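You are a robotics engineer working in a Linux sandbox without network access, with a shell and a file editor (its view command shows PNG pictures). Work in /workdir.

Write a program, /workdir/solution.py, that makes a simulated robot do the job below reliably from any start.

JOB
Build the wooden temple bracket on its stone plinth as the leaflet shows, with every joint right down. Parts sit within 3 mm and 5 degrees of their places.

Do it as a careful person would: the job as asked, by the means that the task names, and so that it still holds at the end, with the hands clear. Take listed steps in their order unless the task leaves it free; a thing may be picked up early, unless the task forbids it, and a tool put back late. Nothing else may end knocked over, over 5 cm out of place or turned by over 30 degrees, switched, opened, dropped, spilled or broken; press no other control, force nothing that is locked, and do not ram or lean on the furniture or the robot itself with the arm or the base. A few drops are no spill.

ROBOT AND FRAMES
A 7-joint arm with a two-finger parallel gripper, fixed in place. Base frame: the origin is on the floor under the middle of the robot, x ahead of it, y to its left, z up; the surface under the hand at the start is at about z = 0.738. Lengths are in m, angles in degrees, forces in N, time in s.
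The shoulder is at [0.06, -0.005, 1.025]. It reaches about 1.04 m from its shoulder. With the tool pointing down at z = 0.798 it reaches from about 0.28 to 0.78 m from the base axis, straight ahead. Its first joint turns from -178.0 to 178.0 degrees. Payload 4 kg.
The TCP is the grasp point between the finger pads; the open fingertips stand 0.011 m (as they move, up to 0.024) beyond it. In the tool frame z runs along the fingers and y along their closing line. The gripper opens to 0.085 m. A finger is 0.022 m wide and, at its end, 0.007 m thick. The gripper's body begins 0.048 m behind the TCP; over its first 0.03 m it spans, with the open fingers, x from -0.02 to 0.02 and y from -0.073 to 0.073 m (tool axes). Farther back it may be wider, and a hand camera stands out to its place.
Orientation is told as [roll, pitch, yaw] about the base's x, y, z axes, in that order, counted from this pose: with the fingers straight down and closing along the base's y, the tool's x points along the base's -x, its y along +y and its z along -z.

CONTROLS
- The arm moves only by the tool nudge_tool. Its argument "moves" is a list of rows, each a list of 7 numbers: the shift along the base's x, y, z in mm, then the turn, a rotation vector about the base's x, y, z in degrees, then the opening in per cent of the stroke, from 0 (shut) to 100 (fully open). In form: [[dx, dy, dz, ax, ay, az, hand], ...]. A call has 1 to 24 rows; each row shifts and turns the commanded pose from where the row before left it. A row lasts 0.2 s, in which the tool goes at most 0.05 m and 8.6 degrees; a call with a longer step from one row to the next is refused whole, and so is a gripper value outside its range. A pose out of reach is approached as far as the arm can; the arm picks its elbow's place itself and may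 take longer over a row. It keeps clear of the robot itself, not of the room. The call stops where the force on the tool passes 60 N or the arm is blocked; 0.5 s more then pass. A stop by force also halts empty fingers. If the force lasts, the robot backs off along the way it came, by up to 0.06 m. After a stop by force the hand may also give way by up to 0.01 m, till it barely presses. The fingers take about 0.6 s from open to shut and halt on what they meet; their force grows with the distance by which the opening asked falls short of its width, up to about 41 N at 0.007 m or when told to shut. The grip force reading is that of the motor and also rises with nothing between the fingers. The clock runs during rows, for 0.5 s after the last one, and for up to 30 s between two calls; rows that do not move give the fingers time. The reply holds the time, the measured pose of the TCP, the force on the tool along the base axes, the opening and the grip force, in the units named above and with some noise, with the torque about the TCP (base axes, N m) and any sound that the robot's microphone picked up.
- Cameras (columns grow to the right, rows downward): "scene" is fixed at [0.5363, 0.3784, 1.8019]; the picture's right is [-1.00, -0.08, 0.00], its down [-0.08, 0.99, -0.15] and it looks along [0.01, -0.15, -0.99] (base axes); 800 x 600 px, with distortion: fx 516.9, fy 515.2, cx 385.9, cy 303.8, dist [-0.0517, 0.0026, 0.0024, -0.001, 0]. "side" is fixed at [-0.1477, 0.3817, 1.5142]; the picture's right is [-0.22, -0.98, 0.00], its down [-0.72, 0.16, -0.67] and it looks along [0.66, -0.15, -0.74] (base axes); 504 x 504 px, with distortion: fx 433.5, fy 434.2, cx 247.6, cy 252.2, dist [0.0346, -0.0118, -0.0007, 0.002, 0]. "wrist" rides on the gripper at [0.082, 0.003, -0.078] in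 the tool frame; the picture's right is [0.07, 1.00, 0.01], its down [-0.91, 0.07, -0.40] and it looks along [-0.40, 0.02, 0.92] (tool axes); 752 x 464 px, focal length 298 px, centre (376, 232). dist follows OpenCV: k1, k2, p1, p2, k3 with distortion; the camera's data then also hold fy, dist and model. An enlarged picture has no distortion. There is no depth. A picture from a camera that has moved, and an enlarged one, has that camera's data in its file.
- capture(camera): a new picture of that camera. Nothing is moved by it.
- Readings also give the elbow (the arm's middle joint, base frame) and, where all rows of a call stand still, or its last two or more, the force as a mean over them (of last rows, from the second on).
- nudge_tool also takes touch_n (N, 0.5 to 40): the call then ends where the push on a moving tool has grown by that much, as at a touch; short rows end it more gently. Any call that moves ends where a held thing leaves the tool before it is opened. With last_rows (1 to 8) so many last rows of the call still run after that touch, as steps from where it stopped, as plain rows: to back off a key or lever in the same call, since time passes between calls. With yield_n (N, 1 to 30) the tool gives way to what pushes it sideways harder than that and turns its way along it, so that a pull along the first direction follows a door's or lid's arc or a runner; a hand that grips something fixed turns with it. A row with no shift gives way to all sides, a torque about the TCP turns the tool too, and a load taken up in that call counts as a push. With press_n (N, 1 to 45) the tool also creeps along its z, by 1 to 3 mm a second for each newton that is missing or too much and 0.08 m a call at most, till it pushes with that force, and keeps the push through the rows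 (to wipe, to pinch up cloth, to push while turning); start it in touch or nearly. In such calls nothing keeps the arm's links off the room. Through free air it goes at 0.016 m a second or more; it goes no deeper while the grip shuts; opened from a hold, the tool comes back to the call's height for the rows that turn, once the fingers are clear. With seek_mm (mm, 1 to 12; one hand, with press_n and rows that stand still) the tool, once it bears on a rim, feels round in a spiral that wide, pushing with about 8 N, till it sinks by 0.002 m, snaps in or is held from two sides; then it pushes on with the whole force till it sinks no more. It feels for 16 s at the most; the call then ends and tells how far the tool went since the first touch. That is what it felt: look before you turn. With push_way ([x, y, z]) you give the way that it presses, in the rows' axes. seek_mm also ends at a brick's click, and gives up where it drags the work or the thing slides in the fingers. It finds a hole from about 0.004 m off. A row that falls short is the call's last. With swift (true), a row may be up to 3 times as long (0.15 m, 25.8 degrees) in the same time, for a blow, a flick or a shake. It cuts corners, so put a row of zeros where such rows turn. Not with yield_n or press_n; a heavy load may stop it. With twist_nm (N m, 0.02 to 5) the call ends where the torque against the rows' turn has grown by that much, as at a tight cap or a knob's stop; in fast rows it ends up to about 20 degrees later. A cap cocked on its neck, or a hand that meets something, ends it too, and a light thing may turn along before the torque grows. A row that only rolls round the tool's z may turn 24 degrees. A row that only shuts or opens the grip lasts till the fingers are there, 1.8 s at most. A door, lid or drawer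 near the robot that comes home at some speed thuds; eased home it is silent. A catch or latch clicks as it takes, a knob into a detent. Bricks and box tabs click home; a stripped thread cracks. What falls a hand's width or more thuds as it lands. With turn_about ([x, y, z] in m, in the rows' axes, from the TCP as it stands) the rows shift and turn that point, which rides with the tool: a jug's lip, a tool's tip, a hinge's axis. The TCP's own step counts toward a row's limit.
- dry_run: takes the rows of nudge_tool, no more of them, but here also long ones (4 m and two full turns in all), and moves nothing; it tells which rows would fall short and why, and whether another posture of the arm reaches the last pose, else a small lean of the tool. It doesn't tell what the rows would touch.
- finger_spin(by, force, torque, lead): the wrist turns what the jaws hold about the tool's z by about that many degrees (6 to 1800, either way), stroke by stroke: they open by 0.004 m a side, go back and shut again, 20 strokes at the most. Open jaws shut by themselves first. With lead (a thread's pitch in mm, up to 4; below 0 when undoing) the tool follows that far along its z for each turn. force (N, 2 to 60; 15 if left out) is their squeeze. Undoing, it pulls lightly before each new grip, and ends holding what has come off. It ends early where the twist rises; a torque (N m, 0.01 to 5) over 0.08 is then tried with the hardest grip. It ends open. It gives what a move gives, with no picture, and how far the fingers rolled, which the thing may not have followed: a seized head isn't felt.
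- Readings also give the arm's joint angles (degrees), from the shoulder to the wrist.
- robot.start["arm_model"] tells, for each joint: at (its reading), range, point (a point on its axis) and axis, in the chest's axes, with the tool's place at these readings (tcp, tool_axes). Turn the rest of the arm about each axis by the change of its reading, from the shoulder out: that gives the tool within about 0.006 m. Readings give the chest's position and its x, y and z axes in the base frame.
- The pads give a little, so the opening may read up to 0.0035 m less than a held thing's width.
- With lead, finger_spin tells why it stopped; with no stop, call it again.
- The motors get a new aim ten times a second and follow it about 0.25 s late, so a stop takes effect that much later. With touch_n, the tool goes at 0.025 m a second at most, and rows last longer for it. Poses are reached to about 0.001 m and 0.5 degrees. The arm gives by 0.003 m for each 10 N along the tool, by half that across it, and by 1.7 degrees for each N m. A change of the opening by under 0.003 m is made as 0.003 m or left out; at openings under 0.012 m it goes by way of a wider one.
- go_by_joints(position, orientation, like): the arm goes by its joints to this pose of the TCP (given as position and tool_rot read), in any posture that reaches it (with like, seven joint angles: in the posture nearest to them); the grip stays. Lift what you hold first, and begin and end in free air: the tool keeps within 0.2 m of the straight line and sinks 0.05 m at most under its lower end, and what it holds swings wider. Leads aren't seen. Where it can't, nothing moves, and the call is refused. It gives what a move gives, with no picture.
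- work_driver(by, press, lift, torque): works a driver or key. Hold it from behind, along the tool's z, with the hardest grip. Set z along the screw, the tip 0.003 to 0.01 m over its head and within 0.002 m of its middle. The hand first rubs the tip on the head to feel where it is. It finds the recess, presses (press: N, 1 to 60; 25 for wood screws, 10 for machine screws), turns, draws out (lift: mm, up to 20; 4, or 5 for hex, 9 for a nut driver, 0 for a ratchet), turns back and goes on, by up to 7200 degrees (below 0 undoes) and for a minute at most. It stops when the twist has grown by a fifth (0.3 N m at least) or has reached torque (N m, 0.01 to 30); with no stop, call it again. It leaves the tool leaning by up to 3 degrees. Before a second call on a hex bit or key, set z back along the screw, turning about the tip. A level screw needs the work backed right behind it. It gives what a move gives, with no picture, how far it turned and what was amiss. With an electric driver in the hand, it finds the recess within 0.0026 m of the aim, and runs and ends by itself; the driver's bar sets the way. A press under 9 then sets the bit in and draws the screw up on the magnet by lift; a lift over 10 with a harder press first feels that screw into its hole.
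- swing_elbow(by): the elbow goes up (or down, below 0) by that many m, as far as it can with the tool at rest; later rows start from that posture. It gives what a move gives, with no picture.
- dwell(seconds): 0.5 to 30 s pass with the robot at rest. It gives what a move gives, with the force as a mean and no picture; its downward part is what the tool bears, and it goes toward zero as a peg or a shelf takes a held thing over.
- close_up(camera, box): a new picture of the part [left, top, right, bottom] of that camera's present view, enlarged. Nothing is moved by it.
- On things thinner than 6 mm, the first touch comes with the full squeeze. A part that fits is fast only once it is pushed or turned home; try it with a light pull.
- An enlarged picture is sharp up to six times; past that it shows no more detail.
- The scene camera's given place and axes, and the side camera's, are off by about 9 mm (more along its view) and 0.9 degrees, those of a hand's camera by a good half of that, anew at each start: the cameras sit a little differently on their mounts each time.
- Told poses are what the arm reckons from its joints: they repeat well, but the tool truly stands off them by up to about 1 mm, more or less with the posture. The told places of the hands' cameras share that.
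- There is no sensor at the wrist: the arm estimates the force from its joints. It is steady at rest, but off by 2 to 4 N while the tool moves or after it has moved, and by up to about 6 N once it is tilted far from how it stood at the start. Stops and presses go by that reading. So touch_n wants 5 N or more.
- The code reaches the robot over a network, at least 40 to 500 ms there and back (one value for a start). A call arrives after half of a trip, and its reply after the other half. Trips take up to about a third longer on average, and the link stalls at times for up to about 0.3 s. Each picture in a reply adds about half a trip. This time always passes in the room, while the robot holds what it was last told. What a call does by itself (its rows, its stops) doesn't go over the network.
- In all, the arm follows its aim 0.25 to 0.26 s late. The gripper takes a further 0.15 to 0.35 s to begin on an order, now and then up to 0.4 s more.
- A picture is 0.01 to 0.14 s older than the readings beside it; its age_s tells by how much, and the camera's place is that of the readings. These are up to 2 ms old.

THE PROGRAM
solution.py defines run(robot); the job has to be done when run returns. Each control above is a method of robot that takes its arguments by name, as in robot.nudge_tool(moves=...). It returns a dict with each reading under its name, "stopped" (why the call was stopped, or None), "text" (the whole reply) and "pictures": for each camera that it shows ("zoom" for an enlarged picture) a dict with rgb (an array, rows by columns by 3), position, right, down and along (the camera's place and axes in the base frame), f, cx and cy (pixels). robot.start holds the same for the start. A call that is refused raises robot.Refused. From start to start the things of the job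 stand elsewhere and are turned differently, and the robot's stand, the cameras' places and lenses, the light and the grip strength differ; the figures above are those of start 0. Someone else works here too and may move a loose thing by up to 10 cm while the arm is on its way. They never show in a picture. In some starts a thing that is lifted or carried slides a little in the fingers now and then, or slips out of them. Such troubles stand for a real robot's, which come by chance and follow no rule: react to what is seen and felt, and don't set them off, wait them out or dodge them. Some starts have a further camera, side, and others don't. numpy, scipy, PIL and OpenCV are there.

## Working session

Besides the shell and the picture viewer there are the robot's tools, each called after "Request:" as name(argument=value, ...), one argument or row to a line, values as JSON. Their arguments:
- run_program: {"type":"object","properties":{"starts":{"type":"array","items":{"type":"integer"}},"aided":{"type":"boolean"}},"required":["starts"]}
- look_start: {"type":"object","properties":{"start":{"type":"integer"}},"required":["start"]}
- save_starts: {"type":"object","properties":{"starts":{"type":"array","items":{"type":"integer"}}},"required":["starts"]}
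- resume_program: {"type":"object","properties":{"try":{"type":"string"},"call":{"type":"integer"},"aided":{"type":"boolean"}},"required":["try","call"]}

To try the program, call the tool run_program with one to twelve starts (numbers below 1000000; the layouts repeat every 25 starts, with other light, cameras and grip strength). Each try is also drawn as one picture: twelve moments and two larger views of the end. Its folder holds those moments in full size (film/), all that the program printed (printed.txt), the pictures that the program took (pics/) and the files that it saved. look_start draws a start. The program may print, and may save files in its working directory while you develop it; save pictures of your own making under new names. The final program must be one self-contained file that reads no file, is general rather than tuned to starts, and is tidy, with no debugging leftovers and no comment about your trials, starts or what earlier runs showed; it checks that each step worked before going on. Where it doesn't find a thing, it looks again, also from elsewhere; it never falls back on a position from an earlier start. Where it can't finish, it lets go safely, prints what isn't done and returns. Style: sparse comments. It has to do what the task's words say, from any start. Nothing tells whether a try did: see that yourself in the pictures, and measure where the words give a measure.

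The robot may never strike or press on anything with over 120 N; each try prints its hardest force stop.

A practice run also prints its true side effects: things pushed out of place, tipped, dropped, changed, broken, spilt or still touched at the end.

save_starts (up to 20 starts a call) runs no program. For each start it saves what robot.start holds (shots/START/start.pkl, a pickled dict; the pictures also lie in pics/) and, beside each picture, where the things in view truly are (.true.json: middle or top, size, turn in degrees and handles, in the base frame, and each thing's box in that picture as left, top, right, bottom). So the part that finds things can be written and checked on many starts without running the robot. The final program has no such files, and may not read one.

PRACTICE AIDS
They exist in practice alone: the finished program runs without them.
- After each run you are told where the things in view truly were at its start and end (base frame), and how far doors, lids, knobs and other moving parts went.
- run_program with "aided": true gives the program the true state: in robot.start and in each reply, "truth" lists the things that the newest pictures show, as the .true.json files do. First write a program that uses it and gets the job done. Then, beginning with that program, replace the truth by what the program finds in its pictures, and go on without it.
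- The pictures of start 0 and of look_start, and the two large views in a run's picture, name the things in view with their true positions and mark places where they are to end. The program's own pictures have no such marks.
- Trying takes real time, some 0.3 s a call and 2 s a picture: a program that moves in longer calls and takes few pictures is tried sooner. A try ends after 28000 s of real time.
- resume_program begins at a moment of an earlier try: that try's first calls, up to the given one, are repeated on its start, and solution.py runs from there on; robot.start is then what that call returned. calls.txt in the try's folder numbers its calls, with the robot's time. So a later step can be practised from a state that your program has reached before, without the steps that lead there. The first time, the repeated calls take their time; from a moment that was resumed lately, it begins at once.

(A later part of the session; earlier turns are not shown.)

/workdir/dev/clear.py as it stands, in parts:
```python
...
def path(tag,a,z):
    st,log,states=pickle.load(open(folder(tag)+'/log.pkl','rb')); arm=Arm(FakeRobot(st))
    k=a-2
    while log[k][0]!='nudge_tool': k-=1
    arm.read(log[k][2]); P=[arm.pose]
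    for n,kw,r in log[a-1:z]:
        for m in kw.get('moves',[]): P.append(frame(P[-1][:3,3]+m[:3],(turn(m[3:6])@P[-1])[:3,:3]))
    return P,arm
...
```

View /tmp/m.png

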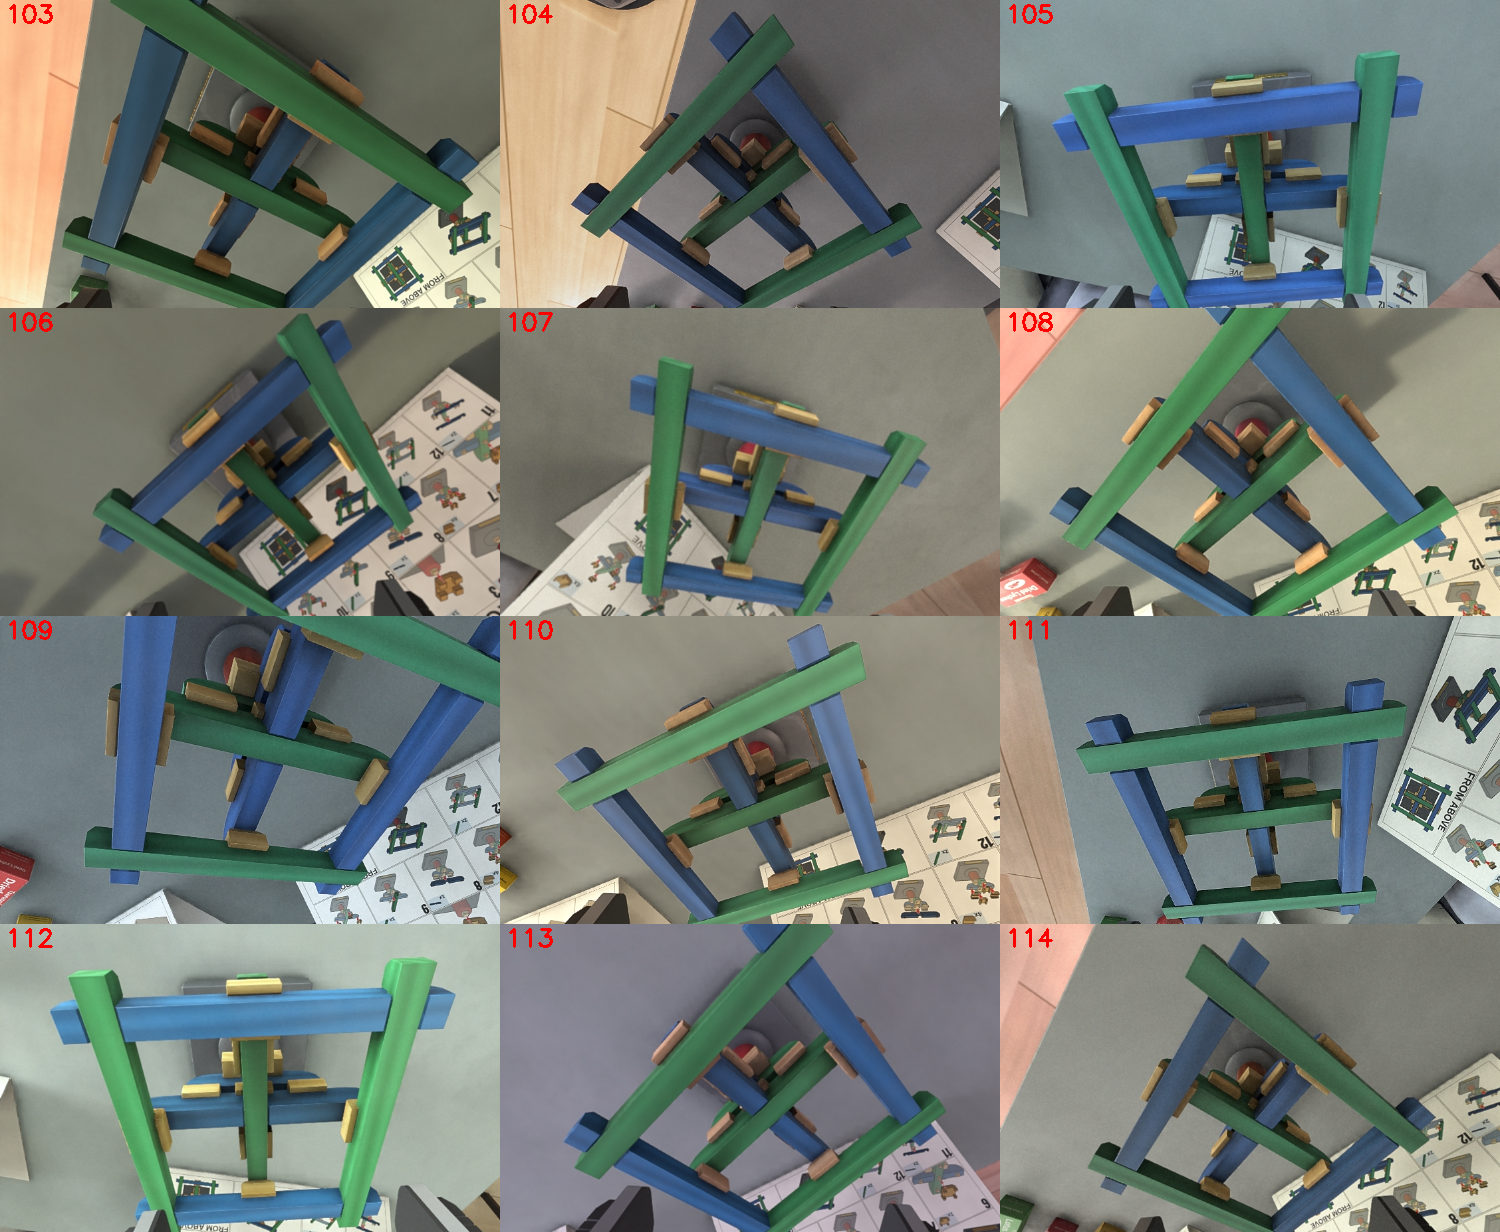

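View /workdir/runs/051_start105/film.png

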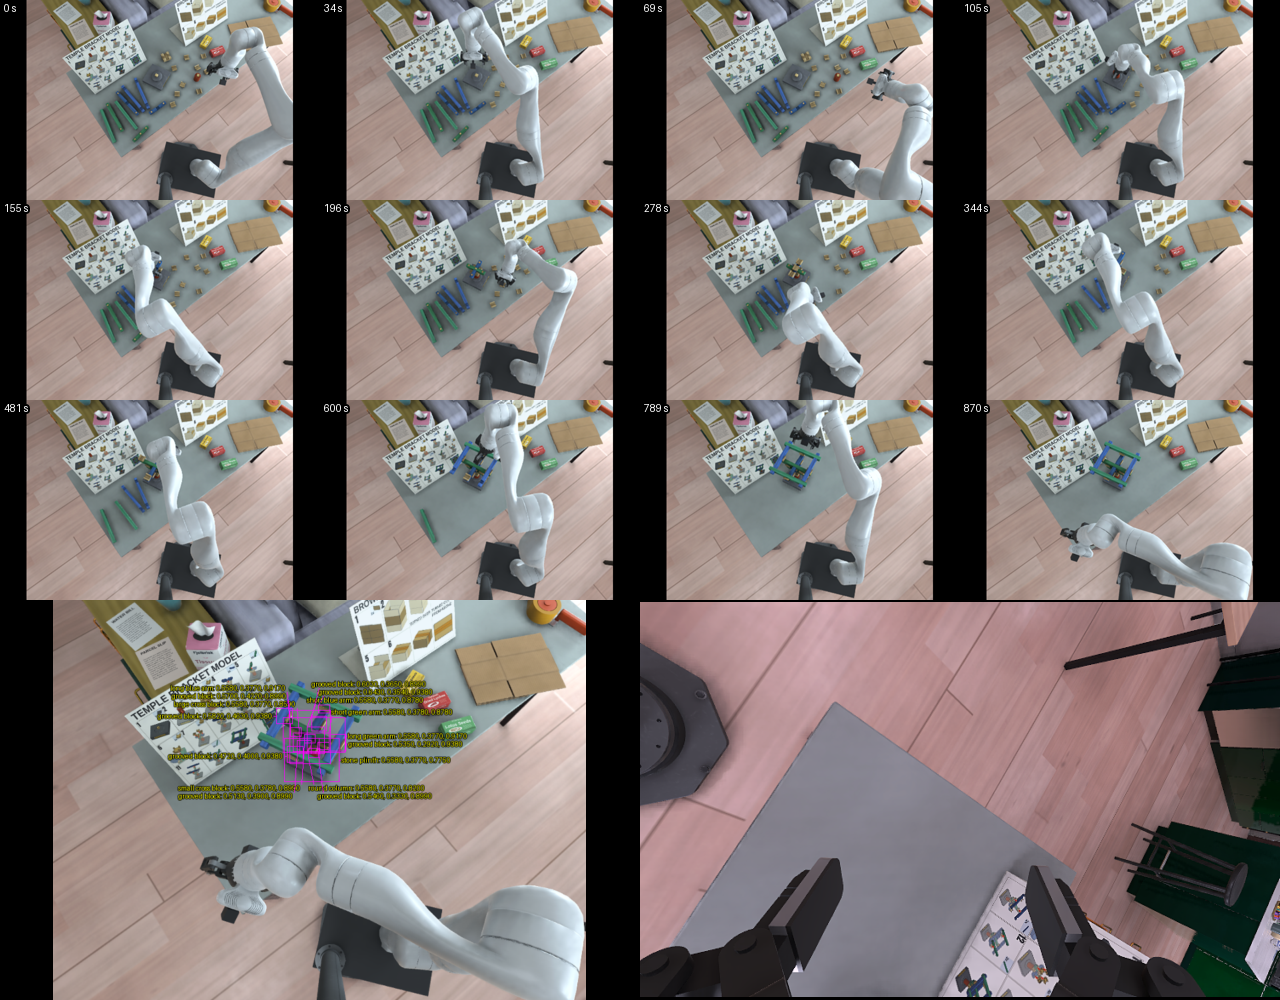

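```bash
cd /workdir; cat > /tmp/seq.py <<'E'
import sys,glob,cv2,numpy as np,os
run=sys.argv[1]; ims=[]
for spec in sys.argv[2:]:
    k,rng=spec.split(':'); d=f'runs/{run}_start{k}'
    files={int(os.path.basename(f).split('_')[0]):f for f in glob.glob(d+'/pics/*.png')}
    a,b=map(int,rng.split('-'))
    ns=[n for n in sorted(files) if a<=n<=b]; print(k,ns)
    for n in ns:
        im=cv2.resize(cv2.imread(files[n]),(320,198)); cv2.putText(im,f'{k}:{n}',(3,16),0,0.55,(0,0,255),2); ims.append(im)
while len(ims)%5: ims.append(ims[0]*0)
cv2.imwrite('/tmp/m.png',np.vstack([np.hstack(ims[i:i+5]) for i in range(0,len(ims),5)]))
E
python /tmp/seq.py 051 105:401-450 106:275-300 106:378-400 112:282-322
```

```text
105 [401, 409, 412, 415, 418, 421, 425, 427, 429, 435, 443, 446, 448, 450]
106 [275, 282, 286, 289, 292, 295, 297]
106 [378, 385, 394]
112 [282, 290, 293, 296, 299, 305, 309, 312, 315, 318, 321]
```

View /tmp/m.png

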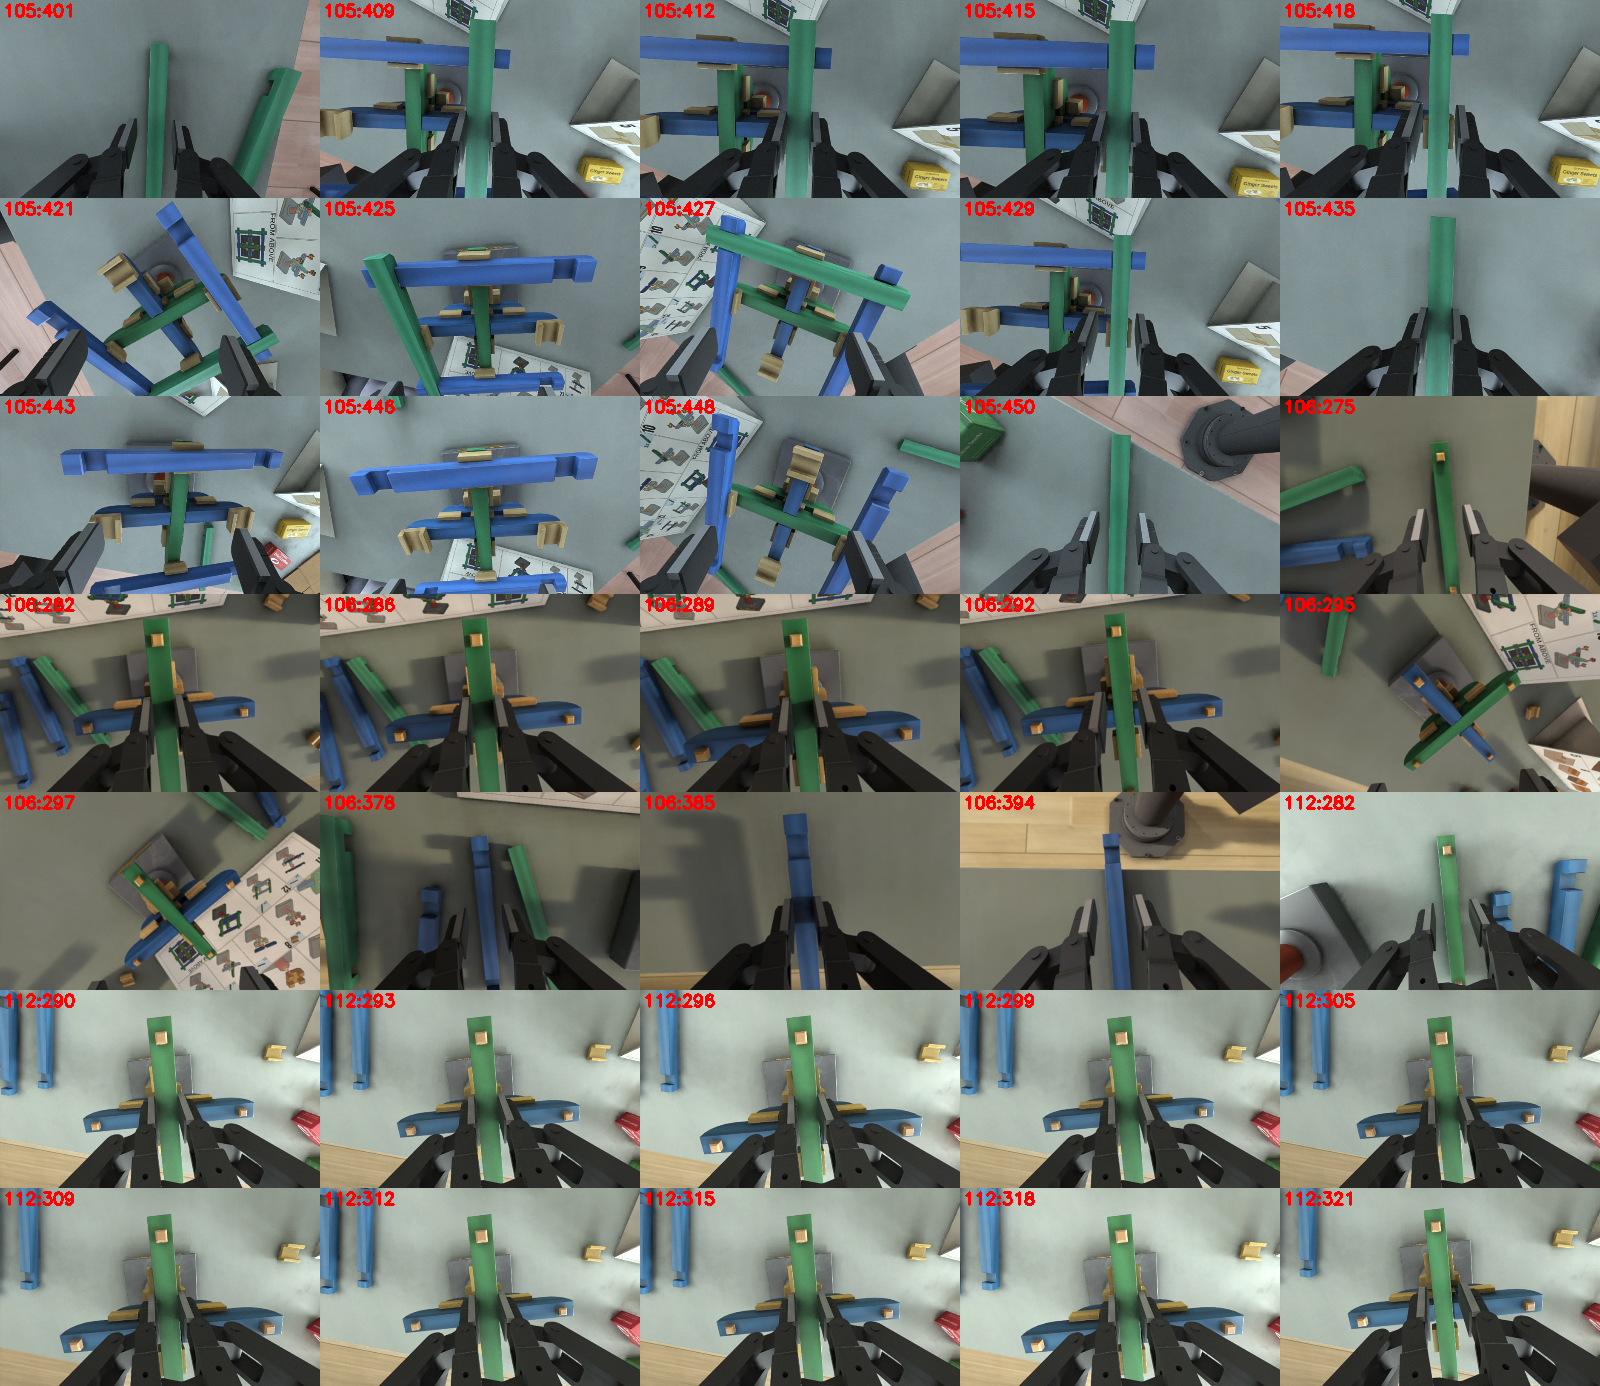

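```bash
cd /workdir; python /tmp/seq.py 051 109:382-402 113:400-451 113:71-107; for k in 103 104 105 106 107 108 109 110 111 112 113 114; do python - <<E
import re
L=[l.split() for l in open('/workdir/runs/051_start$k/calls.txt')]
print($k, {w:sum(l[3]==w for l in L) for w in set(l[3] for l in L)})
E
done
```

```text
109 [382, 387, 389, 392, 394, 397, 400, 402]
113 [400, 408, 414, 416, 419, 427, 430, 433, 435, 438, 442, 445, 447, 449, 451]
113 [71, 78, 87, 92, 96, 98, 101, 103, 107]
103 {'close_up': 152, 'go_by_joints': 1, 'capture': 5, 'nudge_tool': 305}
104 {'capture': 2, 'nudge_tool': 296, 'close_up': 131, 'go_by_joints': 1}
105 {'capture': 2, 'go_by_joints': 1, 'nudge_tool': 357, 'swing_elbow': 1, 'close_up': 154}
106 {'swing_elbow': 2, 'close_up': 137, 'nudge_tool': 306, 'go_by_joints': 1, 'capture': 2}
107 {'capture': 2, 'nudge_tool': 285, 'close_up': 136, 'go_by_joints': 1}
108 {'close_up': 144, 'go_by_joints': 1, 'capture': 5, 'nudge_tool': 315}
109 {'capture': 3, 'nudge_tool': 299, 'close_up': 150, 'go_by_joints': 1}
110 {'go_by_joints': 1, 'close_up': 132, 'capture': 2, 'nudge_tool': 283, 'swing_elbow': 1}
111 {'nudge_tool': 284, 'close_up': 130, 'capture': 2, 'go_by_joints': 1}
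112 {'go_by_joints': 1, 'nudge_tool': 305, 'close_up': 139, 'capture': 2}
113 {'close_up': 152, 'capture': 2, 'go_by_joints': 1, 'nudge_tool': 342}
114 {'nudge_tool': 286, 'close_up': 133, 'capture': 2, 'go_by_joints': 1}
```

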